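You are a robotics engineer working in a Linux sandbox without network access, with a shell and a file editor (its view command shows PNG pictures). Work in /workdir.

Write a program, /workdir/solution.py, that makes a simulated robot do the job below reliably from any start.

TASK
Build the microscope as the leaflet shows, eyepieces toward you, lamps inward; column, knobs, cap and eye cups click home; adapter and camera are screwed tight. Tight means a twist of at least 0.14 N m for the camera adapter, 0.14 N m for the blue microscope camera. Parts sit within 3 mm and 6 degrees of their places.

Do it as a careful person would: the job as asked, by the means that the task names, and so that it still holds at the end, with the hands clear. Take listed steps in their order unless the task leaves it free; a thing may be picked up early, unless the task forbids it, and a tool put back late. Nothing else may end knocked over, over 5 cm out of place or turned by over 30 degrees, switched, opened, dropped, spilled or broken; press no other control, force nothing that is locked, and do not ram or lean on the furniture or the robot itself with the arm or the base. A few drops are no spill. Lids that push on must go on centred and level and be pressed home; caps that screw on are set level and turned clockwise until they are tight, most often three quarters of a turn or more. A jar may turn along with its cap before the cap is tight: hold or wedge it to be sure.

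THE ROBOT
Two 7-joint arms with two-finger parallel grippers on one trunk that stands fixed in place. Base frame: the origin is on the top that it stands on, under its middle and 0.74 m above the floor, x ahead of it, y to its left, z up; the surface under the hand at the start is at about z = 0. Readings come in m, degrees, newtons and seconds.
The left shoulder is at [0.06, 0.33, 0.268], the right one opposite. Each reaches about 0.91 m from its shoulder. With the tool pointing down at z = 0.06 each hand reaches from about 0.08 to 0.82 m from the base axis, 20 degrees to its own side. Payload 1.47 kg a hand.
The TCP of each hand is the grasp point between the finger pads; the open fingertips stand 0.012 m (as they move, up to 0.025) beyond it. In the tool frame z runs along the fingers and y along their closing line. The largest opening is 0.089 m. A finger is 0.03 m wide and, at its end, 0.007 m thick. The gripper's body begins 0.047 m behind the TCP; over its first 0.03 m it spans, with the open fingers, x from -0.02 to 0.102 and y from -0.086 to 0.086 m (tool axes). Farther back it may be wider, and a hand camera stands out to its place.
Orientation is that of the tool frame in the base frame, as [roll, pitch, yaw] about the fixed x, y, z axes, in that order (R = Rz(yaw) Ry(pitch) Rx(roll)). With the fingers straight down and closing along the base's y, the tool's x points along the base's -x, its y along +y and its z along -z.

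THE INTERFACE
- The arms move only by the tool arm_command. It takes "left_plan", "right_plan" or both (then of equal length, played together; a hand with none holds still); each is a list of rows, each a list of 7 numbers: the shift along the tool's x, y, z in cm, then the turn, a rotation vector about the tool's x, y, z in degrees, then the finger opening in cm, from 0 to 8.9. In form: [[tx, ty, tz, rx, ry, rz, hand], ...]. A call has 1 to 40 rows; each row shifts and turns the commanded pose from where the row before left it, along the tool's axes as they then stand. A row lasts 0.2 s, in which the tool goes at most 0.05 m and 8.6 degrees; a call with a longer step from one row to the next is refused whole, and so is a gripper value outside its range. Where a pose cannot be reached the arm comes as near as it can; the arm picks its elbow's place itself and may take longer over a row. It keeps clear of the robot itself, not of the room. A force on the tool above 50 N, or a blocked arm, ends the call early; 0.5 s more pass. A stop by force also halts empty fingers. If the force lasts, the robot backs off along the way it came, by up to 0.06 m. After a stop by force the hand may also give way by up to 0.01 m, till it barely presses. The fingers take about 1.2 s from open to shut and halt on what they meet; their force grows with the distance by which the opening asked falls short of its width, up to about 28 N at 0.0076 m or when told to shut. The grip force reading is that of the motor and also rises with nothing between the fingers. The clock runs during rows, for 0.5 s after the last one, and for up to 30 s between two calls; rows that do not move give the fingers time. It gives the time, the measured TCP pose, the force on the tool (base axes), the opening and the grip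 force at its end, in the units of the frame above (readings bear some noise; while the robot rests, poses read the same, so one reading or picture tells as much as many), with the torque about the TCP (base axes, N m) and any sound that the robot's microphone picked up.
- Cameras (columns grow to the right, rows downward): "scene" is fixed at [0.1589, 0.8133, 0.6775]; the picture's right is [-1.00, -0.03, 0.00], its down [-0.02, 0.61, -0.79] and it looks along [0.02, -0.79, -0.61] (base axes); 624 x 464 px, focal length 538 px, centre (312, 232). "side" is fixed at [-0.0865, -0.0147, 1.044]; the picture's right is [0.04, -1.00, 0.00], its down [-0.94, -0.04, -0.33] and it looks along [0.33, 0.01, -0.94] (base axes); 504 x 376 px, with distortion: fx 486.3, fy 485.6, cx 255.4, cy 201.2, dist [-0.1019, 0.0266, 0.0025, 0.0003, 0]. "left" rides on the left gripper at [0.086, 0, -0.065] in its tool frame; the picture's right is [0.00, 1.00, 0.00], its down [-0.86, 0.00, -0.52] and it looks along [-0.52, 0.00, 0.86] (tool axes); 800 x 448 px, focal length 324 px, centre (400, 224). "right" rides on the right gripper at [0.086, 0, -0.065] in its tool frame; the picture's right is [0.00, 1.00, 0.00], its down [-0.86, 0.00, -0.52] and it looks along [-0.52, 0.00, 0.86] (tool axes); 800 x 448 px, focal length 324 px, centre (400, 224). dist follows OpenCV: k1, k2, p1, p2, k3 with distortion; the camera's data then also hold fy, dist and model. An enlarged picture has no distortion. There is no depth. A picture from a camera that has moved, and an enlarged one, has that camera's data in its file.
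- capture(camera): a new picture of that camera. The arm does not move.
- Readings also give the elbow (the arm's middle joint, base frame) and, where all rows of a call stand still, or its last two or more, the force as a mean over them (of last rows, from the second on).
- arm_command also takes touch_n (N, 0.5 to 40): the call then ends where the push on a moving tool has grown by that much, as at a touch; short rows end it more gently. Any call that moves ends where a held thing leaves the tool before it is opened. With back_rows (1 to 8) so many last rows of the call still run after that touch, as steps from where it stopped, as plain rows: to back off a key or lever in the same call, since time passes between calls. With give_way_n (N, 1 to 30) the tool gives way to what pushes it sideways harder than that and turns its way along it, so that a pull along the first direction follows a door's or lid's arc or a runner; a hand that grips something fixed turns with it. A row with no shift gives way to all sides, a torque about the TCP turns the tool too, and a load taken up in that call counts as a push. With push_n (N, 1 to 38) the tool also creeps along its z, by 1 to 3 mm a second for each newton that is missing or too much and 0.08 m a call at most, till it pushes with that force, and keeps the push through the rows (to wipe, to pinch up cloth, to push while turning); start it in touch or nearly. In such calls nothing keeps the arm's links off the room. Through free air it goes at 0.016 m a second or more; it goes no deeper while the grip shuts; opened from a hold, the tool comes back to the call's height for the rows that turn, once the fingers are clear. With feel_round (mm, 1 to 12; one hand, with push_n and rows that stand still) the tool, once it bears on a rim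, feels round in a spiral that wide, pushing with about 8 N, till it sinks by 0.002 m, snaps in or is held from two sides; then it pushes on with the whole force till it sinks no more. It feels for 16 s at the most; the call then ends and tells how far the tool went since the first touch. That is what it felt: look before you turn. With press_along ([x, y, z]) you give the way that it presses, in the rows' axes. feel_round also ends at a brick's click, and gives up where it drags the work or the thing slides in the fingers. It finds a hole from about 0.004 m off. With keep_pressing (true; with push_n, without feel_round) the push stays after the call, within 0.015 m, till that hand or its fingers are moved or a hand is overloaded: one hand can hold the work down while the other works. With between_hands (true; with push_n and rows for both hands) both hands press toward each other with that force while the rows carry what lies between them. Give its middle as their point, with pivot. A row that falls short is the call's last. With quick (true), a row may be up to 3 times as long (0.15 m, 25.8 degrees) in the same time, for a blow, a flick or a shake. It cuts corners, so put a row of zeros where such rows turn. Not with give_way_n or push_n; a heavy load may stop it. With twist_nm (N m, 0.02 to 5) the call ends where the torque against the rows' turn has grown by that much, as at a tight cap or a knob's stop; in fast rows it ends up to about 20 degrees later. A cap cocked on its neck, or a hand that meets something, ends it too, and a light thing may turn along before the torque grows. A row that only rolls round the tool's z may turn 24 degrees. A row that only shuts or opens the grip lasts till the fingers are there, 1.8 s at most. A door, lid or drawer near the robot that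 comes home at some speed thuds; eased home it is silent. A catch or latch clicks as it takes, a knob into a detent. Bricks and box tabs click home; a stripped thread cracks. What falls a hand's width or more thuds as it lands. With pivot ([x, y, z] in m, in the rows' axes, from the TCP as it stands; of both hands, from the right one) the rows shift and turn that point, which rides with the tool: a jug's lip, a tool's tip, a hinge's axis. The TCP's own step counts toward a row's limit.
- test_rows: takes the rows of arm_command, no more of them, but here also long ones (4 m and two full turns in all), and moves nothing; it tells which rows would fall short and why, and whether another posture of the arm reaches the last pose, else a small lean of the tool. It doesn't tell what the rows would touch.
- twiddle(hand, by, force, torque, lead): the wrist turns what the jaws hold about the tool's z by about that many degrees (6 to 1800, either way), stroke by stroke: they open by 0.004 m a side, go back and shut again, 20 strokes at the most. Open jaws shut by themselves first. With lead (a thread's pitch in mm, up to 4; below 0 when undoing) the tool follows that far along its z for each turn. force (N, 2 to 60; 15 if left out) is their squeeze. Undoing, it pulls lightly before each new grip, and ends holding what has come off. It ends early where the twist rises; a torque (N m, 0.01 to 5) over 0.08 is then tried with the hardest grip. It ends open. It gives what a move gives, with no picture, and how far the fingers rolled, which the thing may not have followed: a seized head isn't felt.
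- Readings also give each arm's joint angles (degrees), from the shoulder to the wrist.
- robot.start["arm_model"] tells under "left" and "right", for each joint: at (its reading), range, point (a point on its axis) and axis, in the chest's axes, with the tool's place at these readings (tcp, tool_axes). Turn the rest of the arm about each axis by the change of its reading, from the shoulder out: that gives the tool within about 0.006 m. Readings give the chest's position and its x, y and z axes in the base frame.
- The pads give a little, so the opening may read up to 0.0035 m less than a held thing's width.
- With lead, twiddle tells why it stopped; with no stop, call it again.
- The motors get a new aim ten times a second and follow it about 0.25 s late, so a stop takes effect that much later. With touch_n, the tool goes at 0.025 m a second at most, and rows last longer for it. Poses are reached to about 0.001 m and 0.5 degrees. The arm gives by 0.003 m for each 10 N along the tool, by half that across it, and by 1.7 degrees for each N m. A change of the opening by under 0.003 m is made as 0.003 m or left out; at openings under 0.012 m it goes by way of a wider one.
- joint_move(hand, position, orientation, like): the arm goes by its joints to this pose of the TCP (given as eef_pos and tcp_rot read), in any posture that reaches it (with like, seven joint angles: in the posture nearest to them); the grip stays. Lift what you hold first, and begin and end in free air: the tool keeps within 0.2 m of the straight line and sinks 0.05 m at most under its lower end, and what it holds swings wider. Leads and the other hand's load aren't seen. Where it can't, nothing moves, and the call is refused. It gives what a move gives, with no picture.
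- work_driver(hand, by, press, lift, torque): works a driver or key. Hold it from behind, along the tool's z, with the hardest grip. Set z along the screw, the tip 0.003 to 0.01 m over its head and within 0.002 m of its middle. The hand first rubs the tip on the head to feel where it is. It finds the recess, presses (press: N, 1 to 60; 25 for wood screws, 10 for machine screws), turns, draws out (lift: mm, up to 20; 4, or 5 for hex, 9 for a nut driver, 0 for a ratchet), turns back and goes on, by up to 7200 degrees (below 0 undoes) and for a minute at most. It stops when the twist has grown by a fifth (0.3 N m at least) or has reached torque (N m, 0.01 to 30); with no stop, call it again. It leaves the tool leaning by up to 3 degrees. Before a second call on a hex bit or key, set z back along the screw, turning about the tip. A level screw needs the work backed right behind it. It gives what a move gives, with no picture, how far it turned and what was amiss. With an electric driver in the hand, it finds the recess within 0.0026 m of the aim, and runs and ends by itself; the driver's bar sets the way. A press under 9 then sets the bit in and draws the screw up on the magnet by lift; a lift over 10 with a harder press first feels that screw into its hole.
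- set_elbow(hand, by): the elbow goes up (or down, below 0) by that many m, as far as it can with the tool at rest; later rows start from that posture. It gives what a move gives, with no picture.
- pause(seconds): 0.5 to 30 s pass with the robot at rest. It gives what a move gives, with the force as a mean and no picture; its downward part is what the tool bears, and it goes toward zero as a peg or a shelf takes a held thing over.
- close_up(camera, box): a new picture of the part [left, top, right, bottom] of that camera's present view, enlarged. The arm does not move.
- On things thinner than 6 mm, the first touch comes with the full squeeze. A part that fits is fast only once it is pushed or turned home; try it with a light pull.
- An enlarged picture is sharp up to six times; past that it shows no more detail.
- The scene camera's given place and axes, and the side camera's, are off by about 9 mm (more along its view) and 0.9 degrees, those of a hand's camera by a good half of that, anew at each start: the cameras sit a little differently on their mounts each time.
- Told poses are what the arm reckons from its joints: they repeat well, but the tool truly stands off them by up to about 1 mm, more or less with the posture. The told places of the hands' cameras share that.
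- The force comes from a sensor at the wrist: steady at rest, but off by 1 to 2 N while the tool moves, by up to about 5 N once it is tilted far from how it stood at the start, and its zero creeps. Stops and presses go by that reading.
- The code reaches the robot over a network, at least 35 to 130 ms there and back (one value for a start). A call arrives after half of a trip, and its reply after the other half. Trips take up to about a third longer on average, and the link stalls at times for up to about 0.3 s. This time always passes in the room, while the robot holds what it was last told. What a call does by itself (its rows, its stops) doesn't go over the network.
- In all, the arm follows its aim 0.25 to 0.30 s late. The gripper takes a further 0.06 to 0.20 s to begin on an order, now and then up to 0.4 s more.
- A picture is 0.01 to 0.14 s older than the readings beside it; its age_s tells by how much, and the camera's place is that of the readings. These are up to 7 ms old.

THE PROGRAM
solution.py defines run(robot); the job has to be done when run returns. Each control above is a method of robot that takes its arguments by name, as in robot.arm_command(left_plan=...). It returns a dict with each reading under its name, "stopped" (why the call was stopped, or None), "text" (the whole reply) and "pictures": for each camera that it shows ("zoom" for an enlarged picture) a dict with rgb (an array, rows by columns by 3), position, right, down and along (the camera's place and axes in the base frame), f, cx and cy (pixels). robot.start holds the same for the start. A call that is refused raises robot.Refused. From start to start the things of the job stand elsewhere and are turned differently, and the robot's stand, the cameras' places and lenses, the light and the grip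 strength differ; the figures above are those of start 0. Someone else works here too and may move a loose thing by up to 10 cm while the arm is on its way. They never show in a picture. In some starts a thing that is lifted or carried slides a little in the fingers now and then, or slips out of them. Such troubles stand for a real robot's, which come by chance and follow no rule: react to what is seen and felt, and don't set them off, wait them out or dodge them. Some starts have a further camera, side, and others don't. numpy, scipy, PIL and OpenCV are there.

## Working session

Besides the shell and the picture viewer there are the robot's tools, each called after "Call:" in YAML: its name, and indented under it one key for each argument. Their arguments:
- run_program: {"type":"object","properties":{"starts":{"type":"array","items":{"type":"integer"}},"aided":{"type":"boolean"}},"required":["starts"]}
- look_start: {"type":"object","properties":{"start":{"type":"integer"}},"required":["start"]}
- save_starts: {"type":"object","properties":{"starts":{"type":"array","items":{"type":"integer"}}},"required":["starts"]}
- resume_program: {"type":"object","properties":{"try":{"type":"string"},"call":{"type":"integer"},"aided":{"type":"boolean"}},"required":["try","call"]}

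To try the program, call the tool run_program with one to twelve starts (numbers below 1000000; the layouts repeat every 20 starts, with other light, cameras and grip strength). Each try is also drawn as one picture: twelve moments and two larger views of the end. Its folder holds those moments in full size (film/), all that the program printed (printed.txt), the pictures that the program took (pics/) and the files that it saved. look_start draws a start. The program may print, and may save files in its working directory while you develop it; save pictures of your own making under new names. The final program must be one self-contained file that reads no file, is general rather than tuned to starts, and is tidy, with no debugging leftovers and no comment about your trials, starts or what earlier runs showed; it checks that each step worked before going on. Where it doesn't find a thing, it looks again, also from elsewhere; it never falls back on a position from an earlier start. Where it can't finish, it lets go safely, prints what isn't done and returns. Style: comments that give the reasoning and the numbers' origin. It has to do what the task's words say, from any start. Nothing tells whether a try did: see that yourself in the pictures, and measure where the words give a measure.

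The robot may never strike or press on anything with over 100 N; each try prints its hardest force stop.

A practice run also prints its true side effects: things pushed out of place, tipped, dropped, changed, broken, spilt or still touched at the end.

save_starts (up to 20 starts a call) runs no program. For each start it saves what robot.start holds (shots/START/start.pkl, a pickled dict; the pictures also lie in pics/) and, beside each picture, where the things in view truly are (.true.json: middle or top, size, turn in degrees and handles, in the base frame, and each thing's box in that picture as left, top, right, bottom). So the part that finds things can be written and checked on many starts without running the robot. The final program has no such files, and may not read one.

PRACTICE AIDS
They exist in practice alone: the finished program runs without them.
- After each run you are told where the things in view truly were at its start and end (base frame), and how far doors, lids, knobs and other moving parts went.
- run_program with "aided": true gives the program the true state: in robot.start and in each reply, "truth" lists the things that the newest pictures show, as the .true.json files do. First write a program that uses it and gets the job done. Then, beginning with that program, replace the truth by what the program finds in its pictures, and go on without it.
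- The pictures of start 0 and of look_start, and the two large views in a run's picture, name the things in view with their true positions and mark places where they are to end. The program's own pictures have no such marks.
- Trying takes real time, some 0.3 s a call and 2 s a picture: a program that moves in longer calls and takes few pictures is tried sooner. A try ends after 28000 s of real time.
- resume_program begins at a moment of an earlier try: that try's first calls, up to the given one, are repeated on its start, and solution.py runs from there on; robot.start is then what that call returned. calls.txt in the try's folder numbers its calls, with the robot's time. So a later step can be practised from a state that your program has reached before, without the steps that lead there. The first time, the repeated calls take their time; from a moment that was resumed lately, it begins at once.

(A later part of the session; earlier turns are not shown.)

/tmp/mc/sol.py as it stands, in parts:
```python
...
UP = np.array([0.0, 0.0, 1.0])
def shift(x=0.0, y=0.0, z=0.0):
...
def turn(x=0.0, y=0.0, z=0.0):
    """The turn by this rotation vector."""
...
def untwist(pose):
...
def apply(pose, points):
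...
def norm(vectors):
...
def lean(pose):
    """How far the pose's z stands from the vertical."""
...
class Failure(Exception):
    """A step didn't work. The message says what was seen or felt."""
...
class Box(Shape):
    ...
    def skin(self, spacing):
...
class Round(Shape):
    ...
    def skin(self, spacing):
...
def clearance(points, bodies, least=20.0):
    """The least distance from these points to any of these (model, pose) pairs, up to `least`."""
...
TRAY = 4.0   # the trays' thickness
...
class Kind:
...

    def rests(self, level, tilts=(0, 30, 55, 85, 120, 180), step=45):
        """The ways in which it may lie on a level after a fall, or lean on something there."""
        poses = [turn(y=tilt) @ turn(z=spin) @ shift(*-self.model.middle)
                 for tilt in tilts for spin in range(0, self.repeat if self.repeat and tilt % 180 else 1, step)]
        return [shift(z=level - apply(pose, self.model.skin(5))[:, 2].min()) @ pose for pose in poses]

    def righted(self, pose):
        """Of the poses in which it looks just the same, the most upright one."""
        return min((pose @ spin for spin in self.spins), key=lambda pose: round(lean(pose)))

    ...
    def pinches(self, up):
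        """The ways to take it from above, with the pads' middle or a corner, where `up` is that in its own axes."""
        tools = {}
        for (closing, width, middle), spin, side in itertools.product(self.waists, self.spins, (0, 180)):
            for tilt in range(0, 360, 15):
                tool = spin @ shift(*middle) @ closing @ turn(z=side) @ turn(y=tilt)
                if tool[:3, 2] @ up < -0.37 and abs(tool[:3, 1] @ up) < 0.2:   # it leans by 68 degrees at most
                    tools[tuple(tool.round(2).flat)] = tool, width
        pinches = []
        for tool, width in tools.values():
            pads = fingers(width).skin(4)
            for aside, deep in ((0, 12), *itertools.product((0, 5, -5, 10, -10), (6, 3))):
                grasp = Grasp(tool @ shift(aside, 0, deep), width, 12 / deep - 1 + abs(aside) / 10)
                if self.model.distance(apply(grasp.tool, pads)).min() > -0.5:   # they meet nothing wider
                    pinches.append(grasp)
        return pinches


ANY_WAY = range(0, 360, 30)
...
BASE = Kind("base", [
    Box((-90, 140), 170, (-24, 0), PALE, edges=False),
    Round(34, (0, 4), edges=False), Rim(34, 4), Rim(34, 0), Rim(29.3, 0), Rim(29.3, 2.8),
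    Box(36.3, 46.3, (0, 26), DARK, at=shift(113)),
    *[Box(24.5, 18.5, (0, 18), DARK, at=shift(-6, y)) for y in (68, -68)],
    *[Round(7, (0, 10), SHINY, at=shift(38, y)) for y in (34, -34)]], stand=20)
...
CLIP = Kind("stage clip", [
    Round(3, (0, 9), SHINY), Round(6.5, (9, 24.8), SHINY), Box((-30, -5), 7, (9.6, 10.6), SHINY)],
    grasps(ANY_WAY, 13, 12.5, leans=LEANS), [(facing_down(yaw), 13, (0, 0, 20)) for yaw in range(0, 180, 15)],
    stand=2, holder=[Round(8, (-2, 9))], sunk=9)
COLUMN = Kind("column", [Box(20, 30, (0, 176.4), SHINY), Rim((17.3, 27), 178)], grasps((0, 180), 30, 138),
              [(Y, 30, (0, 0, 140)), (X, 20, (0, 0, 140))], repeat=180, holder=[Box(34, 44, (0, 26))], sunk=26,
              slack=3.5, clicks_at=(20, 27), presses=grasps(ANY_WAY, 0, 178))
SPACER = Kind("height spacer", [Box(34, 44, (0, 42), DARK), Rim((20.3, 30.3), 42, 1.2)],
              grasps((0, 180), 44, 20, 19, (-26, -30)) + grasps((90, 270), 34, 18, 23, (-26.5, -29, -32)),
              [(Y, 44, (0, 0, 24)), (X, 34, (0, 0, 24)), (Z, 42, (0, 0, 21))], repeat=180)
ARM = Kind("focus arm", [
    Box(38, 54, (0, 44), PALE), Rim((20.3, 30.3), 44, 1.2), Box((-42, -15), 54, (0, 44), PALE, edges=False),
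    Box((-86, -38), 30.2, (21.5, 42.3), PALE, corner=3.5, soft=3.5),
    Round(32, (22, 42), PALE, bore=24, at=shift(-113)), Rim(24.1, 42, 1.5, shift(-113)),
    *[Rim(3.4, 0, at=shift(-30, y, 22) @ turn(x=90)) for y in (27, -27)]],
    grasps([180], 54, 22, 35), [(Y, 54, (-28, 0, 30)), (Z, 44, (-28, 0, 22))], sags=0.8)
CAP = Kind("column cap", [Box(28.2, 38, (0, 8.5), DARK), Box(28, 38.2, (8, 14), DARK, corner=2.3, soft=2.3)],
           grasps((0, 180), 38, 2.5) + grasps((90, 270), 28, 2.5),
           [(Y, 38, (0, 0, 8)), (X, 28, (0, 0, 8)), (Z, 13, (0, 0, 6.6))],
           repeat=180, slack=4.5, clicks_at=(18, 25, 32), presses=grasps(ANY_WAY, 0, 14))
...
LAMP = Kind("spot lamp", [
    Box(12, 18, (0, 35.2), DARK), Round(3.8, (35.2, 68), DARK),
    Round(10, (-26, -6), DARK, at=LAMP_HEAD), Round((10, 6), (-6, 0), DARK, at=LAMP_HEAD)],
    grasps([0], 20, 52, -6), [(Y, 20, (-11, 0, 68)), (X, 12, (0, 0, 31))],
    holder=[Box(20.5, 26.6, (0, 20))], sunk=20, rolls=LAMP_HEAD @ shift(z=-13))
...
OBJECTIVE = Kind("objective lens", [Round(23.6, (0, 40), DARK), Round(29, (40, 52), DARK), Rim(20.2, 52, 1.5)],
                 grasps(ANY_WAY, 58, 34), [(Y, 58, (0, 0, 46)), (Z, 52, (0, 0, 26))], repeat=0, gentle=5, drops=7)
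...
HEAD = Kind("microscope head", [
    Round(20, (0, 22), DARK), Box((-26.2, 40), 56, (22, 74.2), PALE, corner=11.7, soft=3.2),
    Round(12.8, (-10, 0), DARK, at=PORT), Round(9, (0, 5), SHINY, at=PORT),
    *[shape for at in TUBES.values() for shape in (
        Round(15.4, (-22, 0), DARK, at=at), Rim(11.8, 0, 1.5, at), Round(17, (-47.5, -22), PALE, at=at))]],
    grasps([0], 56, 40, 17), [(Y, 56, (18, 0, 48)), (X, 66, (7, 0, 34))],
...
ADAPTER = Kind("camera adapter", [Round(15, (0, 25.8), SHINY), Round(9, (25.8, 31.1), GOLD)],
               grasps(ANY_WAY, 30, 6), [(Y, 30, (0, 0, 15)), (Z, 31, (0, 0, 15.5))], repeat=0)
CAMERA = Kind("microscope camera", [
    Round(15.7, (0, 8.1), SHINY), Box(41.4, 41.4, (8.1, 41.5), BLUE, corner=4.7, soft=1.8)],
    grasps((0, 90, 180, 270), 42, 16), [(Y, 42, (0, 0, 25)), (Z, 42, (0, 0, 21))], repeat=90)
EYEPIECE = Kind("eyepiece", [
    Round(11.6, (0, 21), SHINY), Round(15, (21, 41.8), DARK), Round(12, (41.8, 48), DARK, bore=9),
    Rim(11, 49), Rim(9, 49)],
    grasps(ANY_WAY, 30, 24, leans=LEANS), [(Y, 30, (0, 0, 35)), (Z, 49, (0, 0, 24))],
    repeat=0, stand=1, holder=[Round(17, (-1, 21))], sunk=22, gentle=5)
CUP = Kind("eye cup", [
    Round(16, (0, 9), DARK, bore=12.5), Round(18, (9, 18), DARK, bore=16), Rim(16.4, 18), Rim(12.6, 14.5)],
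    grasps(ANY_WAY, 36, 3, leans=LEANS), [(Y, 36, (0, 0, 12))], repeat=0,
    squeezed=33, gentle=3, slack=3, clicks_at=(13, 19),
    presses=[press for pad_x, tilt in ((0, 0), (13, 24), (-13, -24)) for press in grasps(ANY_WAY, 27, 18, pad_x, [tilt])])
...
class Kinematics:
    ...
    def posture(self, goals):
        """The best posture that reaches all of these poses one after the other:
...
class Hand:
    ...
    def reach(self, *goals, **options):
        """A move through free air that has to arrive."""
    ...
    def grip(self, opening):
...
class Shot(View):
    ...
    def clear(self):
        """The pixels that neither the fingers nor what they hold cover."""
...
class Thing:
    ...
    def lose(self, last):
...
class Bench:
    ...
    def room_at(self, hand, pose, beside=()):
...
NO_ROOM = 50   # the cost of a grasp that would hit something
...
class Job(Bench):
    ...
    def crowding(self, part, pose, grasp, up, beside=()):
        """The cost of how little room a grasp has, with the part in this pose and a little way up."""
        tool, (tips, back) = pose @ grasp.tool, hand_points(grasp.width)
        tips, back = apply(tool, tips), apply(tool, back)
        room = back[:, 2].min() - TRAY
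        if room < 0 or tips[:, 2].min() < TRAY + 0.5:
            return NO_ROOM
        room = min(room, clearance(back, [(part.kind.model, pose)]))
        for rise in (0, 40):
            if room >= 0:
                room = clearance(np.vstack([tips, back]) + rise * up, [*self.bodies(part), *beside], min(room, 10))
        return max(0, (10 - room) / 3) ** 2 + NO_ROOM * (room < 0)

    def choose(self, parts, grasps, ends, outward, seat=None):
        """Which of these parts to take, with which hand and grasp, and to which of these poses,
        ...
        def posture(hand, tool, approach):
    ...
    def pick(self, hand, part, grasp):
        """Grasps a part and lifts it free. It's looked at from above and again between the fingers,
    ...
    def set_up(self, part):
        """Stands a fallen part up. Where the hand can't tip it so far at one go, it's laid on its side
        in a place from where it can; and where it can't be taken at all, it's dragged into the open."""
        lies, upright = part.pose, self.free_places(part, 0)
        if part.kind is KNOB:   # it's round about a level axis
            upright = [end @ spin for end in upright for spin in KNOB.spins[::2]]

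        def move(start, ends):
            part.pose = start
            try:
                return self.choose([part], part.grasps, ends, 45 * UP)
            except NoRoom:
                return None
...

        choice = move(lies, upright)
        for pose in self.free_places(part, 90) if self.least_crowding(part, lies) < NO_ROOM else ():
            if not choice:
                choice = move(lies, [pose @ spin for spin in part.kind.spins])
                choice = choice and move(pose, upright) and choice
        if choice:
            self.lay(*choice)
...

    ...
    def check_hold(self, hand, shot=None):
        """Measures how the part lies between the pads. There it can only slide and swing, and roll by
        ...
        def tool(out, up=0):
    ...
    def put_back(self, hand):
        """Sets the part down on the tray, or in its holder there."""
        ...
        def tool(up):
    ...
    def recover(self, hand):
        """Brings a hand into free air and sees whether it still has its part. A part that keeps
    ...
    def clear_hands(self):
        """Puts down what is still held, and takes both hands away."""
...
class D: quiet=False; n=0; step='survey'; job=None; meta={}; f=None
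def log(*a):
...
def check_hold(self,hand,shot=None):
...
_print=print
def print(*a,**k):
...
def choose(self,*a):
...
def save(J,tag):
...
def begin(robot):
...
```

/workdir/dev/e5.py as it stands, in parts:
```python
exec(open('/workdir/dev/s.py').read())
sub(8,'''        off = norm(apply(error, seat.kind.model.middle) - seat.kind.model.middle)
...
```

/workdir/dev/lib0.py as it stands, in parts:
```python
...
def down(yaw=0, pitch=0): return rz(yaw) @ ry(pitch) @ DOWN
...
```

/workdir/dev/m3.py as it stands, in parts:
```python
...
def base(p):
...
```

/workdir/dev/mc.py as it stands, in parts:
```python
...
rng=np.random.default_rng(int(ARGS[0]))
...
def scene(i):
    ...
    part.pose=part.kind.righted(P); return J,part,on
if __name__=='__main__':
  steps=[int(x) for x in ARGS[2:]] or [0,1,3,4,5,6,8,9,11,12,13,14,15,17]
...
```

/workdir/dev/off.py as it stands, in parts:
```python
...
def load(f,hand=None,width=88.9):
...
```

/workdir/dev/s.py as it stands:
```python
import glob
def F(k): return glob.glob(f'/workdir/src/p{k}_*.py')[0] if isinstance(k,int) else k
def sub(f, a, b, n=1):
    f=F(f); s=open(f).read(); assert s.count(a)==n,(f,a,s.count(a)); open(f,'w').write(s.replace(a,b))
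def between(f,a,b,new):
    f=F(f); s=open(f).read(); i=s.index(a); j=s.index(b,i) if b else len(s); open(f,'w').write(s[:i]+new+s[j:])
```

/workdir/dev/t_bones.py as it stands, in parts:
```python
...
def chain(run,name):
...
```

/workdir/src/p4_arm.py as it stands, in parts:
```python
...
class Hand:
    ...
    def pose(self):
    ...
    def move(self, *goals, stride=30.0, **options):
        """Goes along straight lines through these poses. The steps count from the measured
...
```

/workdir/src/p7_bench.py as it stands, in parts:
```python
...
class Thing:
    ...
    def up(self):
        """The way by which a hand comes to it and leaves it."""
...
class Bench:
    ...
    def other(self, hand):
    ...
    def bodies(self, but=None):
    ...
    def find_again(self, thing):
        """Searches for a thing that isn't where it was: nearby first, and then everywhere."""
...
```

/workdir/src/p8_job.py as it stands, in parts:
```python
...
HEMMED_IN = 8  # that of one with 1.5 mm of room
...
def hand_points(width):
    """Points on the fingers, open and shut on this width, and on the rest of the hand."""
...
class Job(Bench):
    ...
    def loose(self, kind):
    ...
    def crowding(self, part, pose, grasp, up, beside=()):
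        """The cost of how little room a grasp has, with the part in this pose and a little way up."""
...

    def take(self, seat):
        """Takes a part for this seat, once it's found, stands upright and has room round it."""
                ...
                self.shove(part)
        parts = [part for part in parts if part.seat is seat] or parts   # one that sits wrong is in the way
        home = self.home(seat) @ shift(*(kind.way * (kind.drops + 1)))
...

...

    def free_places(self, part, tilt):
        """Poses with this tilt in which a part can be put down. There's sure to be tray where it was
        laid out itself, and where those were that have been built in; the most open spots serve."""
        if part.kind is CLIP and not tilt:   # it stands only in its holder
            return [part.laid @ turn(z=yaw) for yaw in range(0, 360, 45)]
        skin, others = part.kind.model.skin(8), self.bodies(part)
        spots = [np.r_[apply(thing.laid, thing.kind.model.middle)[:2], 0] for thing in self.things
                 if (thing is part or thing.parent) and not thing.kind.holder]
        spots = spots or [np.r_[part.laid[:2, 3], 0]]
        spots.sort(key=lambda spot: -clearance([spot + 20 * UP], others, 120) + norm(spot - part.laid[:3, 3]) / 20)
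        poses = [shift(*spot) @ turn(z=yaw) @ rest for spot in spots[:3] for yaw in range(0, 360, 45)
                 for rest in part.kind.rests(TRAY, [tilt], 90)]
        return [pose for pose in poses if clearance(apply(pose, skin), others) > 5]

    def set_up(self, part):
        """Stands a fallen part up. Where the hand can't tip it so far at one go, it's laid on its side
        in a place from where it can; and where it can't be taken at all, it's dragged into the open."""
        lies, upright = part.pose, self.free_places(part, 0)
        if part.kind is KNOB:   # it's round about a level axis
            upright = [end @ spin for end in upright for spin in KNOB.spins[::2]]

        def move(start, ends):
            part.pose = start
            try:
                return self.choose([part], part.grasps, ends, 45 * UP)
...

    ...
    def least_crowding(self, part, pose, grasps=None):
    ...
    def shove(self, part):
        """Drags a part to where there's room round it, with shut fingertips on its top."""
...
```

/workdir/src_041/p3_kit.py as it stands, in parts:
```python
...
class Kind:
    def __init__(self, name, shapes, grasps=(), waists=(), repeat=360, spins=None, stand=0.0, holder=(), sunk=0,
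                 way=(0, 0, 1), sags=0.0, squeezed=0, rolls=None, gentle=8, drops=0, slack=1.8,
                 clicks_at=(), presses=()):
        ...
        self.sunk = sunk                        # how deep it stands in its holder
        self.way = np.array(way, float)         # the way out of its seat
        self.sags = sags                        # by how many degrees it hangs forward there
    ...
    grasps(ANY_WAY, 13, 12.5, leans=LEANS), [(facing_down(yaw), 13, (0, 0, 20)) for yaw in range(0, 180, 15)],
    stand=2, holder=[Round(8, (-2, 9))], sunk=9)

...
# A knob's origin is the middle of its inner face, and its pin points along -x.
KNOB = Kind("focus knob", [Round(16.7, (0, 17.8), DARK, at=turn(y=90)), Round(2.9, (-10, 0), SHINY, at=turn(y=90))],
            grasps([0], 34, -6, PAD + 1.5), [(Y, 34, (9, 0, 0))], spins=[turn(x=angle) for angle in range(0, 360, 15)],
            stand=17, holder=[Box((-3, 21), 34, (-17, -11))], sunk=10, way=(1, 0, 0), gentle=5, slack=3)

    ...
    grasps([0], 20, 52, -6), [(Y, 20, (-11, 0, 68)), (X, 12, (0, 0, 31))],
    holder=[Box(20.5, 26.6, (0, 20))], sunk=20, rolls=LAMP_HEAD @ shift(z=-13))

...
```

```bash
cd /workdir; cat > /tmp/e3.py <<'EOF'
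exec(open('/workdir/dev/s.py').read())
between(8,'    def free_places(self, part, tilt):','        def move(start, ends):','''    def free_places(self, part, tilt):
        """Poses with this tilt in which a part can be put down. There's sure to be tray between any two
        parts that were laid out on one side of the base; the three most open of those spots serve."""
        kind, others = part.kind, self.bodies(part)
        if kind.sockets and not tilt:
            return [part.laid @ spin for spin in kind.sockets]
        here = apply(part.pose, kind.model.middle)
        laid = [apply(thing.laid, thing.kind.model.middle) * (1, 1, 0) for thing in self.things[1:]]
        spots = [(one + other) / 2 for one, other in itertools.combinations_with_replacement(laid, 2)
                 if (one[1] > self.base.pose[1, 3]) == (other[1] > self.base.pose[1, 3])]
        best = []
        for spot in sorted(spots, key=lambda spot: norm(spot - here) / 20 - clearance([spot + 20 * UP], others, 120)):
            if len(best) < 3 and all(norm(spot - other) > 50 for other in best):
                best.append(spot)
        poses = [shift(*spot) @ turn(z=yaw) @ rest for spot in best for yaw in range(0, 360, 45)
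                 for rest in kind.rests(TRAY, [tilt], 90)]
        return [pose for pose in poses if clearance(apply(pose, kind.model.skin(8)), others) > 5]

    def set_up(self, part):
        """Stands a fallen part up. Where the hand can't tip it so far at one go, it's laid on its side
        in a place from where it can; and where it can't be taken at all, it's dragged into the open."""
        lies, upright = part.pose, self.free_places(part, 0)

''')
between(8,'    def take(self, seat):','        parts = [part for part in parts if part.seat is seat]','''    def make_ready(self, part):
        """Sees to it that a part is found, stands upright and has room round it."""
        if part.pose is None:
            self.find_again(part)
        for _ in range(4):
            if part.fallen:
                self.set_up(part)
        if part.fallen:
            raise Failure("it can't be stood up")
        if not (part.seat or part.kind.holder) and self.least_crowding(part, part.pose) > HEMMED_IN:
            self.shove(part)

    def take(self, seat):
        """Takes a part for this seat, in a way that suits the seat."""
        kind, parts = seat.kind, self.loose(seat.kind)
        for part in parts:
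            self.make_ready(part)
''')
sub(3,'''holder=(), sunk=0,
                 way=''','''holder=(), sunk=0,
                 sockets=(), way=''')
sub(3,'''        self.way = np.array''','''        self.sockets = sockets                  # if it stays up only there, the turns with which it fits
        self.way = np.array''')
sub(3,'holder=[Round(8, (-2, 9))], sunk=9)','holder=[Round(8, (-2, 9))], sunk=9, sockets=[turn(z=yaw) for yaw in ANY_WAY])')
sub(3,'''spins=[turn(x=angle) for angle in range(0, 360, 15)],
            stand=17, holder=[Box((-3, 21), 34, (-17, -11))], sunk=10, way=(1, 0, 0), gentle=5, slack=3)''',
'''spins=ROLLED, stand=17,
            holder=[Box((-3, 21), 34, (-17, -11))], sunk=10, sockets=ROLLED[::2], way=(1, 0, 0), gentle=5, slack=3)''')
sub(3,'''KNOB = Kind(''','''ROLLED = [turn(x=angle) for angle in range(0, 360, 15)]
KNOB = Kind(''')
sub(3,'sunk=20, rolls=','sunk=20, sockets=[turn(), turn(z=180)], rolls=')
EOF
python3 /tmp/e3.py; cat /tmp/mc1.txt /tmp/o1.txt; cat dev/b.py; python3 - <<'EOF'
import pickle
for s in (0,3,4,5,6,8,9,11):
    d=pickle.load(open(f'/workdir/shots/{s}/start.pkl','rb')); print(s,d['left_eef_pos'],d['pictures']['left']['f'])
EOF
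```

```text
"""build the dev solution: b.py [orbit] [until=N] [resume=runs/xxx/state_3.pkl]"""
import sys,glob,base64,pickle,py_compile,os
o=dict(a.split('=') if '=' in a else (a,1) for a in sys.argv[1:])
s=''.join(open(f).read() for f in sorted(glob.glob('/workdir/src/p*.py')))
r=base64.b64encode(open(o['resume'],'rb').read()).decode() if 'resume' in o else None
if r: S=pickle.load(open(o['resume'],'rb')); print('resume call',S['n'],'clock',S['clock']); print([l for l in open(os.path.dirname(o['resume'])+'/calls.txt') if l.startswith('%d '%S['n'])])
s+=open('/workdir/dev/w.py').read()+f"\nRESUME={r!r}\nORBIT={'orbit' in o}\nUNTIL={o.get('until',99)}\n"
if 'extra' in o: s+=open(o['extra']).read()
open('/workdir/solution.py','w').write(s); py_compile.compile('/workdir/solution.py',doraise=True); os.system('date')
0 [0.3907, 0.0286, 0.3361] 324.3
3 [0.3814, 0.0906, 0.3109] 324.3
4 [0.4615, 0.0344, 0.2771] 324.3
5 [0.4486, 0.1121, 0.2601] 324.3
6 [0.489, 0.1192, 0.2683] 324.3
8 [0.4596, 0.057, 0.2246] 324.3
9 [0.4481, 0.1167, 0.2454] 324.3
11 [0.4613, 0.0436, 0.2473] 324.3
```

```bash
cd /workdir; pkill -f mc.py; cat > dev/drop.py <<'EOF'

PLANS={3907:[CLIP,COLUMN,CAP,SPACER,CLIP,ARM],3814:[LAMP,KNOB,EYEPIECE,CUP,LAMP,CAMERA],4615:[HEAD,ADAPTER,CAMERA,EYEPIECE,OBJECTIVE,HEAD],4486:[KNOB,LAMP,CUP,CLIP,CAP,COLUMN]}
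PLANS[4890],PLANS[4596],PLANS[4481],PLANS[4613]=PLANS.values()
def run(robot):
    t0=time.time(); key=round(robot.start['left_eef_pos'][0]*1e4); rng=np.random.default_rng(key); used=[]
    try:
        J=begin(robot); save(J,0)
        for kind in PLANS[min(PLANS,key=lambda k:abs(k-key))]:
            if time.time()-t0>1750: break
            part=[t for t in J.things if t.kind is kind and t not in used][0] if sum(t.kind is kind for t in J.things)>1 else J.loose(kind)[0]
            used.append(part); D.step=kind.name; log('=====',kind.name,'real %.0f'%(time.time()-t0)); J.barred.clear()
            try:
                _,hand,grasp,_=J.choose([part],kind.grasps,[part.pose],70*UP); J.pick(hand,part,grasp)
                hand.reach(shift(z=rng.uniform(30,70))@hand.pose)
                for _ in range(30):
                    P=shift(*rng.normal(size=2)*15,0)@hand.pose@turn(*rng.normal(size=2)*(8 if kind.holder else 22),0)
                    if J.room_at(hand,P)>8 and hand.chain.posture([P]): hand.reach(P); break
                hand.grip(hand.width+14); hand.rest(); part.lose(hand.pose); hand.part=None
            except Failure as e: print('setup',kind.name,e); continue
            n0=D.n; ok=False; J.barred.clear()
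            for tried in range(8):
                try:
                    J.make_ready(part)
                    _,hand,grasp,_=J.choose([part],kind.grasps,[part.pose],70*UP); J.pick(hand,part,grasp); m=J.check_hold(hand); J.put_back(hand); ok=True; break
                except DeadEnd as e: print(kind.name,e); break
                except Failure as e:
                    print(kind.name,e)
                    for h in (J.busy,J.other(J.busy)): J.recover(h)
                if time.time()-t0>2200: break
            print('RESULT',kind.name,ok,'tries',tried+1,'calls',D.n-n0); pickle.dump(D.meta,open('meta.pkl','wb'))
            if J.busy.part: J.put_back(J.busy)
        J.clear_hands()
    except Exception as e:
        log(traceback.format_exc()); print('FAILED',D.step,repr(e)[:200])
    finally:
        pickle.dump(D.meta,open('meta.pkl','wb'))
EOF
tail -3 /tmp/mock0/log.txt | cut -c1-150; python3 dev/b.py; cp solution.py /tmp/mc/sol.py; timeout 150 python3 -m cProfile -s cumtime dev/mc.py 1 2 1 2>&1 | head -40 | cut -c1-160; cat /tmp/o1.txt
```

```text
316    r 3  t796 p [261.3  27.1 154.4] y-91 F [0. 0. 0.] M [0.0, 0.0, 0.0] w29.0   S[0 0 0] 
317    r 4  t797 p [266.8 -12.7 162.6] y-86 F [0. 0. 0.] M [0.0, 0.0, 0.0] w29.0   S[0 0 0] 
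317 ===== 13 camera adapter real 65
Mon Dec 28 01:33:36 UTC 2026
right clip FAIL(244,250)89:S S S S  | FAIL(257,212)90:S S S S  134s
         48358306 function calls (48325581 primitive calls) in 135.241 seconds

   Ordered by: cumulative time

   ncalls  tottime  percall  cumtime  percall filename:lineno(function)
    511/1    0.065    0.000  135.244  135.244 {built-in method builtins.exec}
        1    0.000    0.000  135.244  135.244 mc.py:1(<module>)
        2    0.000    0.000  133.983   66.991 <string>:1611(take)
        2    0.000    0.000  133.983   66.991 <string>:1599(make_ready)
        8    0.007    0.001  133.982   16.748 <string>:1661(set_up)
      806    1.267    0.002  124.849    0.155 <string>:1493(choose)
      798    0.033    0.000  115.852    0.145 <string>:1666(move)
   336154    2.230    0.000   72.180    0.000 <string>:1480(crowding)
    31967    0.228    0.000   62.384    0.002 <string>:1500(once)
    43182   19.540    0.000   55.512    0.001 <string>:272(clearance)
     4361    0.040    0.000   53.328    0.012 <string>:1506(posture)
      924    0.135    0.000   53.269    0.058 <string>:580(posture)
     7975    3.189    0.000   38.572    0.005 <string>:524(solve)
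   130835    0.743    0.000   30.987    0.000 <string>:268(distance)
  2659023   24.004    0.000   24.897    0.000 <string>:45(apply)
    93983    9.379    0.000   24.806    0.000 <string>:513(forward)
        8    0.000    0.000   14.863    1.858 mc.py:52(shove)
        8    0.002    0.000   14.862    1.858 <string>:1694(shove)
   129269    2.701    0.000   13.291    0.000 <string>:199(distance)
  1566819   11.727    0.000   11.727    0.000 {method 'reduce' of 'numpy.ufunc' objects}
   665600    3.225    0.000   11.611    0.000 <string>:23(turn)
   185186    3.517    0.000   11.360    0.000 <string>:161(distance)
    57753    2.832    0.000    9.862    0.000 <string>:37(untwist)
    10899    0.127    0.000    8.743    0.001 <string>:550(overreach)
1069196/1064292    0.270    0.000    8.569    0.000 {built-in method builtins.max}
   369385    0.294    0.000    8.448    0.000 {method 'max' of 'numpy.ndarray' objects}
     7364    0.010    0.000    8.300    0.001 <string>:598(<genexpr>)
     4904    0.374    0.000    8.290    0.002 <string>:571(strain)
   369385    0.178    0.000    8.154    0.000 _methods.py:41(_amax)
    15807    0.498    0.000    7.384    0.000 <string>:540(bones)
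   259586    4.718    0.000    6.402    0.000 _index_tricks_impl.py:344(__getitem__)
   552629    2.334    0.000    6.106    0.000 <string>:49(norm)
   665600    6.076    0.000    6.076    0.000 {Rodrigues}
235780/224134    0.129    0.000    4.950    0.000 {built-in method builtins.min}
done ['snap', 'snap', 'snap', 'snap', 'snap', 'snap'] []
1215.3999999999983 492
| stage plate: left L22/22 y-150>-150 3.8s | right clip: left L24/24 y30>-5 6.3s | left clip: left L24/24 y-0>35 1.6s | column real: left L0/0 y0>0 0.2s | spacer real: left L29/29 y-90>-90 0.3s | focus arm: left L0/0 y180>180 0.2s | left knob: left L0/1 y-90>90 0.2s | right knob: left L0/1 y90>-90 0.1s | column cap: left L0/0 y97>90 0.2s | left lamp: right L0/0 y90>90 0.2s | right lamp: right L0/0 y90>-90 0.1s | objective real: right L0/1 y60>150 0.4s | head real: right L0/1 y0>0 0.2s | camera adapter: right L0/1 y180>-150 1.2s | camera real: right L0/1 y90>180 0.7s | left eyepiece: right L24/19 y30>-27 11.2s | right eyepiece: right L24/12 y30>-0 3.8s | left eye: right L24/19 y-0>-27 8.5s | right eye: right L24/12 y-0>-0 4.8s 492 PRINT done ['snap', 'snap', 'snap', 'snap', 'snap', 'snap'] []
492 PRINT 1215.3999999999983 492
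```

```bash
cd /workdir; cat > /tmp/q.py <<'EOF'
import sys
src=open('/workdir/dev/mc.py').read(); sys.argv=[0,'1','1']
exec(src[:src.index("if __name__")])
J,part,on=scene(1); P=part.pose; _print(untwist(P),P[:3,:3].round(2))
for t in J.things: 
    if t is not part and t.kind not in(BASE,): t.pose0=t.pose
G=part.grasps; _print(len(G))
keep=J.things; fx=J.fixtures
ends=J.free_places(part,0)
for g in G:
    J.things=[part]; J.fixtures=[]
    c=J.crowding(part,P,g,UP); J.things=keep; J.fixtures=fx
    if c<50:
        e=[(round(J.crowding(part,E,g,UP)),[round((h.chain.posture([shift(z=45)@E@g.tool,E@g.tool]) or [99])[0]) for h in J.hands][0]) for E in ends]
        T=ends[0]@g.tool; tips,back=hand_points(g.width)
        _print('lean %.0f/%.0f'%(180-lean(P@g.tool),180-lean(T)),'camz %.1f'%T[2,0],'cost %.1f'%g.cost,'c %.1f'%c,'tipz %.1f backz %.1f'%(apply(T,tips)[:,2].min(),apply(T,back)[:,2].min()),e)
EOF
python3 /tmp/q.py 2>&1 | cut -c1-260
```

```text
[228.2 253.7  10.5  55.6  91.4  96.9] [[-0.5  0.1  0.8]
 [ 0.8 -0.1  0.6]
 [ 0.1  1.   0. ]]
396
lean 6/90 camz -1.0 cost 3.0 c 0.0 tipz 10.5 backz -78.0 [(50, 0), (50, 0), (50, 1), (50, 2), (50, 99), (50, 0), (50, 0), (50, 0), (50, 0), (50, 0), (50, 0), (50, 0)]
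lean 6/90 camz -1.0 cost 3.5 c 0.0 tipz 5.5 backz -83.0 [(50, 0), (50, 0), (50, 1), (50, 99), (50, 99), (50, 0), (50, 0), (50, 0), (50, 0), (50, 0), (50, 0), (50, 0)]
lean 6/90 camz -1.0 cost 3.5 c 0.0 tipz 15.5 backz -73.0 [(50, 0), (50, 0), (50, 1), (50, 2), (50, 99), (50, 0), (50, 0), (50, 0), (50, 0), (50, 0), (50, 0), (50, 0)]
lean 6/90 camz -1.0 cost 4.0 c 0.0 tipz 0.5 backz -88.0 [(50, 0), (50, 0), (50, 1), (50, 99), (50, 99), (50, 0), (50, 0), (50, 0), (50, 0), (50, 0), (50, 0), (50, 0)]
lean 6/90 camz -1.0 cost 4.0 c 0.0 tipz 20.5 backz -68.0 [(50, 0), (50, 0), (50, 1), (50, 2), (50, 99), (50, 0), (50, 0), (50, 0), (50, 0), (50, 0), (50, 0), (50, 0)]
lean 6/90 camz 1.0 cost 3.0 c 0.0 tipz 10.5 backz -30.0 [(50, 1), (50, 1), (50, 1), (50, 2), (50, 99), (50, 1), (50, 1), (50, 1), (50, 0), (50, 0), (50, 0), (50, 0)]
lean 6/90 camz 1.0 cost 3.5 c 0.0 tipz 15.5 backz -25.0 [(50, 1), (50, 1), (50, 1), (50, 99), (50, 99), (50, 1), (50, 1), (50, 1), (50, 0), (50, 1), (50, 0), (50, 0)]
lean 6/90 camz 1.0 cost 3.5 c 0.0 tipz 5.5 backz -35.0 [(50, 0), (50, 1), (50, 1), (50, 2), (50, 99), (50, 1), (50, 1), (50, 1), (50, 0), (50, 0), (50, 0), (50, 0)]
lean 6/90 camz 1.0 cost 4.0 c 0.0 tipz 20.5 backz -20.0 [(50, 1), (50, 1), (50, 1), (50, 99), (50, 99), (50, 1), (50, 2), (50, 1), (50, 0), (50, 1), (50, 0), (50, 0)]
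lean 6/90 camz 1.0 cost 4.0 c 0.0 tipz 0.5 backz -40.0 [(50, 0), (50, 1), (50, 1), (50, 2), (50, 99), (50, 1), (50, 1), (50, 1), (50, 0), (50, 0), (50, 0), (50, 0)]
```

```bash
cd /workdir; cat > /tmp/e4.py <<'EOF'
exec(open('/workdir/dev/s.py').read())
sub(3,'itertools.product((0, 5, -5, 10, -10), (6, 3))','itertools.product((0, 8, -8), (6,)), *itertools.product((0, 9, -9, 13, -13), (3,))')
sub(3,'for aside, deep in ((0, 12), *itertools.product((0, 8, -8), (6,)), *itertools.product((0, 9, -9, 13, -13), (3,))):',
 'for aside, deep in ((0, 12), (0, 6), (8, 6), (-8, 6), (0, 3), (9, 3), (-9, 3), (13, 3), (-13, 3)):')
sub(8,'''    def free_places(self, part, tilt):
        """Poses with this tilt in which a part can be put down. There's''','''    def free_places(self, part, rests):
        """Poses in which a part can be put down to rest like this. There's''')
sub(8,'''        if kind.sockets and not tilt:
            return [part.laid @ spin for spin in kind.sockets]
''','')
sub(8,'''        poses = [shift(*spot) @ turn(z=yaw) @ rest for spot in best for yaw in range(0, 360, 45)
                 for rest in kind.rests(TRAY, [tilt], 90)]''','''        poses = [shift(*spot) @ turn(z=yaw) @ rest for spot in best for yaw in range(0, 360, 45) for rest in rests]''')
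sub(8,'''        lies, upright = part.pose, self.free_places(part, 0)
''','''        kind, lies = part.kind, part.pose
        upright = [part.laid @ spin for spin in kind.sockets] or self.free_places(part, kind.rests(TRAY, [0]))
        rests, spins = kind.rests(TRAY, [90], 90), kind.spins
        if 60 < lean(lies) < 120:
            rests, spins = [kind.resting(lies, TRAY)], [turn()]
''')
sub(8,'''        for pose in self.free_places(part, 90) if self.least_crowding(part, lies) < NO_ROOM else ():
            if not choice:
                choice = move(lies, [pose @ spin for spin in part.kind.spins])
                choice = choice and move(pose, upright) and choice
''','''        for pose in self.free_places(part, rests) if self.least_crowding(part, lies) < NO_ROOM else ():
            if not choice and move(pose, upright):
                choice = move(lies, [pose @ spin for spin in spins])
''')
between(3,'    def rests(self','    def righted','''    def resting(self, pose, level):
        """It's turned as in this pose, and rests on a level with its middle over the origin."""
        return shift(*-apply(pose, self.model.middle)[:2], level - apply(pose, self.model.skin(5))[:, 2].min()) @ pose

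    def rests(self, level, tilts=(0, 30, 55, 85, 120, 180), step=45):
        """The ways in which it may lie on a level after a fall, or lean on something there."""
        return [self.resting(turn(y=tilt) @ turn(z=spin), level)
                for tilt in tilts for spin in range(0, self.repeat if self.repeat and tilt % 180 else 1, step)]

''')
sub(8,'''        tool, (tips, back) = pose @ grasp.tool, hand_points(grasp.width)
        tips, back = apply(tool, tips), apply(tool, back)
        room = back[:, 2].min() - TRAY
        if room < 0 or tips[:, 2].min() < TRAY + 0.5:
            return NO_ROOM
''','''        tool, (tips, back) = pose @ grasp.tool, hand_points(grasp.width)
        room = (back @ tool[2, :3]).min() + tool[2, 3] - TRAY
        if room < 0 or (tips @ tool[2, :3]).min() + tool[2, 3] < TRAY + 0.5:
            return NO_ROOM
        tips, back = apply(tool, tips), apply(tool, back)
''')
EOF
python3 /tmp/e4.py; python3 dev/b.py; cp solution.py /tmp/mc/sol.py; (timeout 170 python3 dev/mc.py 1 4 1 6 12 > /tmp/mc1.txt 2>&1 &); timeout 170 python3 dev/mc.py 2 4 9 15 17 8 3; sleep 1; cat /tmp/mc1.txt
```

```text
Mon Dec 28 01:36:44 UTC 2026
left lamp FAIL(254,-30)91:S S S S  | 74b:S l29>0 r0 | 74:S l29>0 r0 | 74b:r15>74 l14>0 r0 25s
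left eyepiece 89:l15>89 l29>0 l16 | 90b:r29>90 l15>0 l16 | FAIL(208,32)89b: | FAIL(191,97)89b: 50s
left eye cup 0:l0 | 77:l17>0 l16 | 77:r32>0 l16 | 0:r24 47s
right clip 89:r5>89 r59>0 l24 | 90:l30>90 l60>0 l24 | 90:l15>90 l60>0 l24 | 89b:l15>89 l60>0 l24 54s
```

```bash
cd /workdir; python3 dev/b.py extra=dev/drop.py; cat /tmp/mc1.txt; pkill -f mc.py; rm -rf src_042; cp -r src src_042
```

```text
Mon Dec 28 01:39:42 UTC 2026
right clip 89:r5>89 r59>0 l24 | 90:l30>90 l60>0 l24 | 90:l15>90 l60>0 l24 | 89b:l15>89 l60>0 l24 54s
```

Call:
run_program:
  starts: [0,3,4,5]

```text
start 0: the program ran to its end; ended at 481 s after 207 calls; force stops 0; side effects: none; picture: runs/042_start0/film.png
truly, at the start (base frame, m): stage plate middle [0.199, 0.269, 0.009], turned -99.0 degrees; stage clip middle [0.203, 0.335, 0.019], turned -90.0 degrees; stage clip middle [0.203, 0.39, 0.019], turned -90.0 degrees; spot lamp middle [0.272, -0.158, 0.045], turned -90.0 degrees; spot lamp middle [0.272, -0.224, 0.045], turned -90.0 degrees; height spacer middle [0.272, 0.239, 0.025], turned -91.0 degrees; focus arm middle [0.34, 0.314, 0.026], turned -90.0 degrees; objective lens middle [0.381, -0.056, 0.03], turned -87.0 degrees; microscope head middle [0.379, -0.178, 0.056], turned -90.0 degrees; eyepiece middle [0.198, -0.148, 0.03], turned -90.0 degrees; eyepiece middle [0.198, -0.214, 0.03], turned -90.0 degrees; microscope column middle [0.37, 0.402, 0.093], turned -90.0 degrees; focus knob middle [0.19, -0.075, 0.021], turned 0.0 degrees; focus knob middle [0.256, -0.065, 0.021], turned 0.0 degrees; column cap middle [0.348, 0.223, 0.011], turned -83.0 degrees; rubber eye cup middle [0.209, -0.273, 0.013], turned -88.0 degrees
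truly, at the end (base frame, m): 
stage clip there's no room to take it or to set it in
stage clip there's no room to take it or to set it in
stage clip there's no room to take it or to set it in
stage clip there's no room to take it or to set it in
stage clip there's no room to take it or to set it in
stage clip there's no room to take it or to set it in
stage clip there's no room to take it or to set it in
stage clip there's no room to take it or to set it in
RESULT stage clip False tries 8 calls 8
RESULT column True tries 1 calls 50
setup column cap there's no room to take it or to set it in
RESULT height spacer True tries 1 calls 50
stage clip there's no room to take it or to set it in
stage clip there's no room to take it or to set it in
stage clip there's no room to take it or to set it in
stage clip there's no room to take it or to set it in
stage clip there's no room to take it or to set it in
stage clip there's no room to take it or to set it in
stage clip there's no room to take it or to set it in
stage clip there's no room to take it or to set it in
RESULT stage clip False tries 8 calls 8
setup focus arm there's no room to take it or to set it in

start 3: the program ran to its end; ended at 1018 s after 301 calls; force stops 0; side effects: none; picture: runs/042_start3/film.png
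truly, at the start (base frame, m): stage plate middle [0.203, 0.263, 0.009], turned -75.0 degrees; stage clip middle [0.203, 0.335, 0.019], turned -90.0 degrees; stage clip middle [0.203, 0.39, 0.019], turned -90.0 degrees; spot lamp middle [0.272, -0.158, 0.045], turned -90.0 degrees; spot lamp middle [0.272, -0.224, 0.045], turned -90.0 degrees; height spacer middle [0.307, 0.234, 0.025], turned -103.0 degrees; focus arm middle [0.34, 0.314, 0.026], turned -90.0 degrees; objective lens middle [0.39, -0.073, 0.03], turned -91.0 degrees; microscope head middle [0.379, -0.178, 0.056], turned -90.0 degrees; eyepiece middle [0.198, -0.148, 0.03], turned -90.0 degrees; eyepiece middle [0.198, -0.214, 0.03], turned -90.0 degrees; microscope column middle [0.37, 0.402, 0.093], turned -90.0 degrees; focus knob middle [0.19, -0.075, 0.021], turned 0.0 degrees; focus knob middle [0.256, -0.065, 0.021], turned 0.0 degrees; column cap middle [0.374, 0.231, 0.011], turned -101.0 degrees; rubber eye cup middle [0.198, -0.292, 0.013], turned -90.0 degrees
truly, at the end (base frame, m): stage plate middle [0.203, 0.263, 0.009], turned -75.0 degrees; stage clip middle [0.203, 0.335, 0.019], turned -90.0 degrees; stage clip middle [0.203, 0.39, 0.019], turned -90.0 degrees; spot lamp middle [0.272, -0.158, 0.045], turned -90.0 degrees; spot lamp middle [0.275, -0.206, 0.014], turned -105.0 degrees; height spacer middle [0.307, 0.234, 0.025], turned -103.0 degrees; focus arm middle [0.34, 0.314, 0.026], turned -90.0 degrees; objective lens middle [0.39, -0.073, 0.03], turned -91.0 degrees; microscope head middle [0.379, -0.179, 0.056], turned -88.0 degrees; eyepiece middle [0.198, -0.148, 0.03], turned -90.0 degrees; eyepiece middle [0.198, -0.214, 0.03], turned -90.0 degrees; microscope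 column middle [0.37, 0.402, 0.093], turned -90.0 degrees; focus knob middle [0.281, 0.369, 0.018], turned -144.0 degrees; focus knob middle [0.256, -0.065, 0.021], turned 0.0 degrees; column cap middle [0.374, 0.231, 0.011], turned -101.0 degrees; rubber eye cup middle [0.198, -0.292, 0.013], turned -90.0 degrees
spot lamp there's no room to take it or to set it in
spot lamp there's no room to take it or to set it in
spot lamp there's no room to take it or to set it in
spot lamp there's no room to take it or to set it in
spot lamp there's no room to take it or to set it in
spot lamp there's no room to take it or to set it in
spot lamp there's no room to take it or to set it in
spot lamp there's no room to take it or to set it in
RESULT spot lamp False tries 8 calls 9
focus knob it can't be stood up
focus knob it isn't where it was seen
focus knob it can't be stood up
focus knob it isn't where it was seen
focus knob it isn't where it was seen
focus knob it can't be stood up
focus knob the hand met something on its way down
focus knob it can't be stood up
RESULT focus knob False tries 8 calls 222

start 4: the program ran to its end; ended at 1029 s after 314 calls; force stops 0; side effects: ms camera is still touched; picture: runs/042_start4/film.png
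truly, at the start (base frame, m): stage plate middle [0.198, 0.255, 0.009], turned -84.0 degrees; stage clip middle [0.203, 0.335, 0.019], turned -90.0 degrees; stage clip middle [0.203, 0.39, 0.019], turned -90.0 degrees; spot lamp middle [0.272, -0.158, 0.045], turned -90.0 degrees; spot lamp middle [0.272, -0.224, 0.045], turned -90.0 degrees; height spacer middle [0.288, 0.24, 0.025], turned -88.0 degrees; focus arm middle [0.34, 0.314, 0.026], turned -90.0 degrees; objective lens middle [0.386, -0.082, 0.03], turned -89.0 degrees; microscope head middle [0.379, -0.178, 0.056], turned -90.0 degrees; eyepiece middle [0.198, -0.148, 0.03], turned -90.0 degrees; eyepiece middle [0.198, -0.214, 0.03], turned -90.0 degrees; microscope column middle [0.37, 0.402, 0.093], turned -90.0 degrees; focus knob middle [0.19, -0.075, 0.021], turned 0.0 degrees; focus knob middle [0.256, -0.065, 0.021], turned 0.0 degrees; column cap middle [0.353, 0.225, 0.011], turned -69.0 degrees; rubber eye cup middle [0.198, -0.292, 0.013], turned -90.0 degrees
truly, at the end (base frame, m): stage plate middle [0.198, 0.255, 0.009], turned -84.0 degrees; stage clip middle [0.203, 0.335, 0.019], turned -90.0 degrees; stage clip middle [0.203, 0.39, 0.019], turned -90.0 degrees; spot lamp middle [0.272, -0.158, 0.045], turned -90.0 degrees; spot lamp middle [0.272, -0.224, 0.045], turned -90.0 degrees; height spacer middle [0.288, 0.24, 0.025], turned -88.0 degrees; focus arm middle [0.34, 0.314, 0.026], turned -90.0 degrees; objective lens middle [0.386, -0.082, 0.03], turned -89.0 degrees; microscope head middle [0.309, -0.147, 0.034], turned -92.0 degrees; eyepiece middle [0.198, -0.148, 0.03], turned -90.0 degrees; eyepiece middle [0.198, -0.214, 0.03], turned -90.0 degrees; microscope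 column middle [0.37, 0.402, 0.093], turned -90.0 degrees; focus knob middle [0.19, -0.075, 0.021], turned 0.0 degrees; focus knob middle [0.256, -0.065, 0.021], turned 0.0 degrees; column cap middle [0.353, 0.225, 0.011], turned -69.0 degrees; rubber eye cup middle [0.198, -0.292, 0.013], turned -90.0 degrees
microscope head it isn't where it was seen
microscope head it isn't where it was seen
microscope head it isn't where it was seen
microscope head it isn't where it was seen
microscope head it isn't where it was seen
microscope head it isn't where it was seen
microscope head it isn't where it was seen
microscope head it isn't where it was seen
RESULT microscope head False tries 8 calls 160
setup camera adapter the hand met something on its way down
microscope camera no free way for the right hand
While backing out: no free way for the right hand.
microscope camera not to be seen: microscope camera
RESULT microscope camera False tries 2 calls 78
FAILED microscope camera Failure('no free way for the right hand')

start 5: the program ran to its end; ended at 1336 s after 435 calls; force stops 0; side effects: none; picture: runs/042_start5/film.png
truly, at the start (base frame, m): stage plate middle [0.199, 0.256, 0.009], turned -98.0 degrees; stage clip middle [0.203, 0.335, 0.019], turned -90.0 degrees; stage clip middle [0.203, 0.39, 0.019], turned -90.0 degrees; spot lamp middle [0.272, -0.158, 0.045], turned -90.0 degrees; spot lamp middle [0.272, -0.224, 0.045], turned -90.0 degrees; height spacer middle [0.3, 0.232, 0.025], turned -63.0 degrees; focus arm middle [0.34, 0.314, 0.026], turned -90.0 degrees; objective lens middle [0.388, -0.052, 0.03], turned -96.0 degrees; microscope head middle [0.379, -0.178, 0.056], turned -90.0 degrees; eyepiece middle [0.198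, -0.148, 0.03], turned -90.0 degrees; eyepiece middle [0.198, -0.214, 0.03], turned -90.0 degrees; microscope column middle [0.37, 0.402, 0.093], turned -90.0 degrees; focus knob middle [0.19, -0.075, 0.021], turned 0.0 degrees; focus knob middle [0.256, -0.065, 0.021], turned 0.0 degrees; column cap middle [0.373, 0.247, 0.011], turned -92.0 degrees; rubber eye cup middle [0.204, -0.28, 0.013], turned -86.0 degrees
truly, at the end (base frame, m): stage plate middle [0.188, 0.259, 0.009], turned -105.0 degrees; stage clip middle [0.2, 0.333, 0.017], turned -85.0 degrees; stage clip middle [0.09, 0.449, 0.005], turned -35.0 degrees; spot lamp middle [0.272, -0.158, 0.045], turned -90.0 degrees; spot lamp middle [0.206, -0.266, 0.014], turned -130.0 degrees; height spacer middle [0.23, 0.224, 0.025], turned -66.0 degrees; focus arm middle [0.329, 0.308, 0.026], turned -101.0 degrees; objective lens middle [0.388, -0.052, 0.03], turned -96.0 degrees; microscope head middle [0.379, -0.178, 0.056], turned -90.0 degrees; eyepiece middle [0.198, -0.149, 0.03], turned -90.0 degrees; eyepiece middle [0.198, -0.214, 0.03], turned -90.0 degrees; microscope column middle [0.249, 0.273, 0.03], turned -152.0 degrees; focus knob middle [0.215, -0.107, 0.021], turned -155.0 degrees; focus knob middle [0.256, -0.065, 0.021], turned 0.0 degrees; column cap middle [0.424, 0.228, 0.011], turned -134.0 degrees; rubber eye cup middle [0.19, -0.286, 0.013], turned -80.0 degrees
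focus knob there's no room to take it or to set it in
focus knob there's no room to take it or to set it in
focus knob there's no room to take it or to set it in
focus knob there's no room to take it or to set it in
focus knob there's no room to take it or to set it in
focus knob there's no room to take it or to set it in
focus knob there's no room to take it or to set it in
focus knob there's no room to take it or to set it in
RESULT focus knob False tries 8 calls 10
spot lamp there's no room to take it or to set it in
spot lamp there's no room to take it or to set it in
spot lamp there's no room to take it or to set it in
spot lamp there's no room to take it or to set it in
spot lamp there's no room to take it or to set it in
spot lamp there's no room to take it or to set it in
spot lamp there's no room to take it or to set it in
spot lamp there's no room to take it or to set it in
RESULT spot lamp False tries 8 calls 7
setup eye cup there's no room to take it or to set it in
stage clip it isn't where it was seen
stage clip it isn't where it was seen
stage clip the fingers closed to 0 mm instead of 13
stage clip it isn't where it was seen
stage clip the fingers closed to 0 mm instead of 13
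stage clip it isn't where it was seen
stage clip it isn't where it was seen
stage clip it isn't where it was seen
RESULT stage clip False tries 8 calls 118
column cap the left hand fell 5 mm short
column cap the left hand fell 4 mm short
column cap the left hand fell 3 mm short
column cap the left hand fell 3 mm short
column cap the left hand fell 2 mm short
column cap it isn't where it was seen
column cap there's no room to take it or to set it in
column cap there's no room to take it or to set it in
RESULT column cap False tries 8 calls 88
column it isn't where it was seen
column it isn't where it was seen
column it isn't where it was seen
column it isn't where it was seen
column it isn't where it was seen
column it isn't where it was seen
RESULT column False tries 6 calls 107
```

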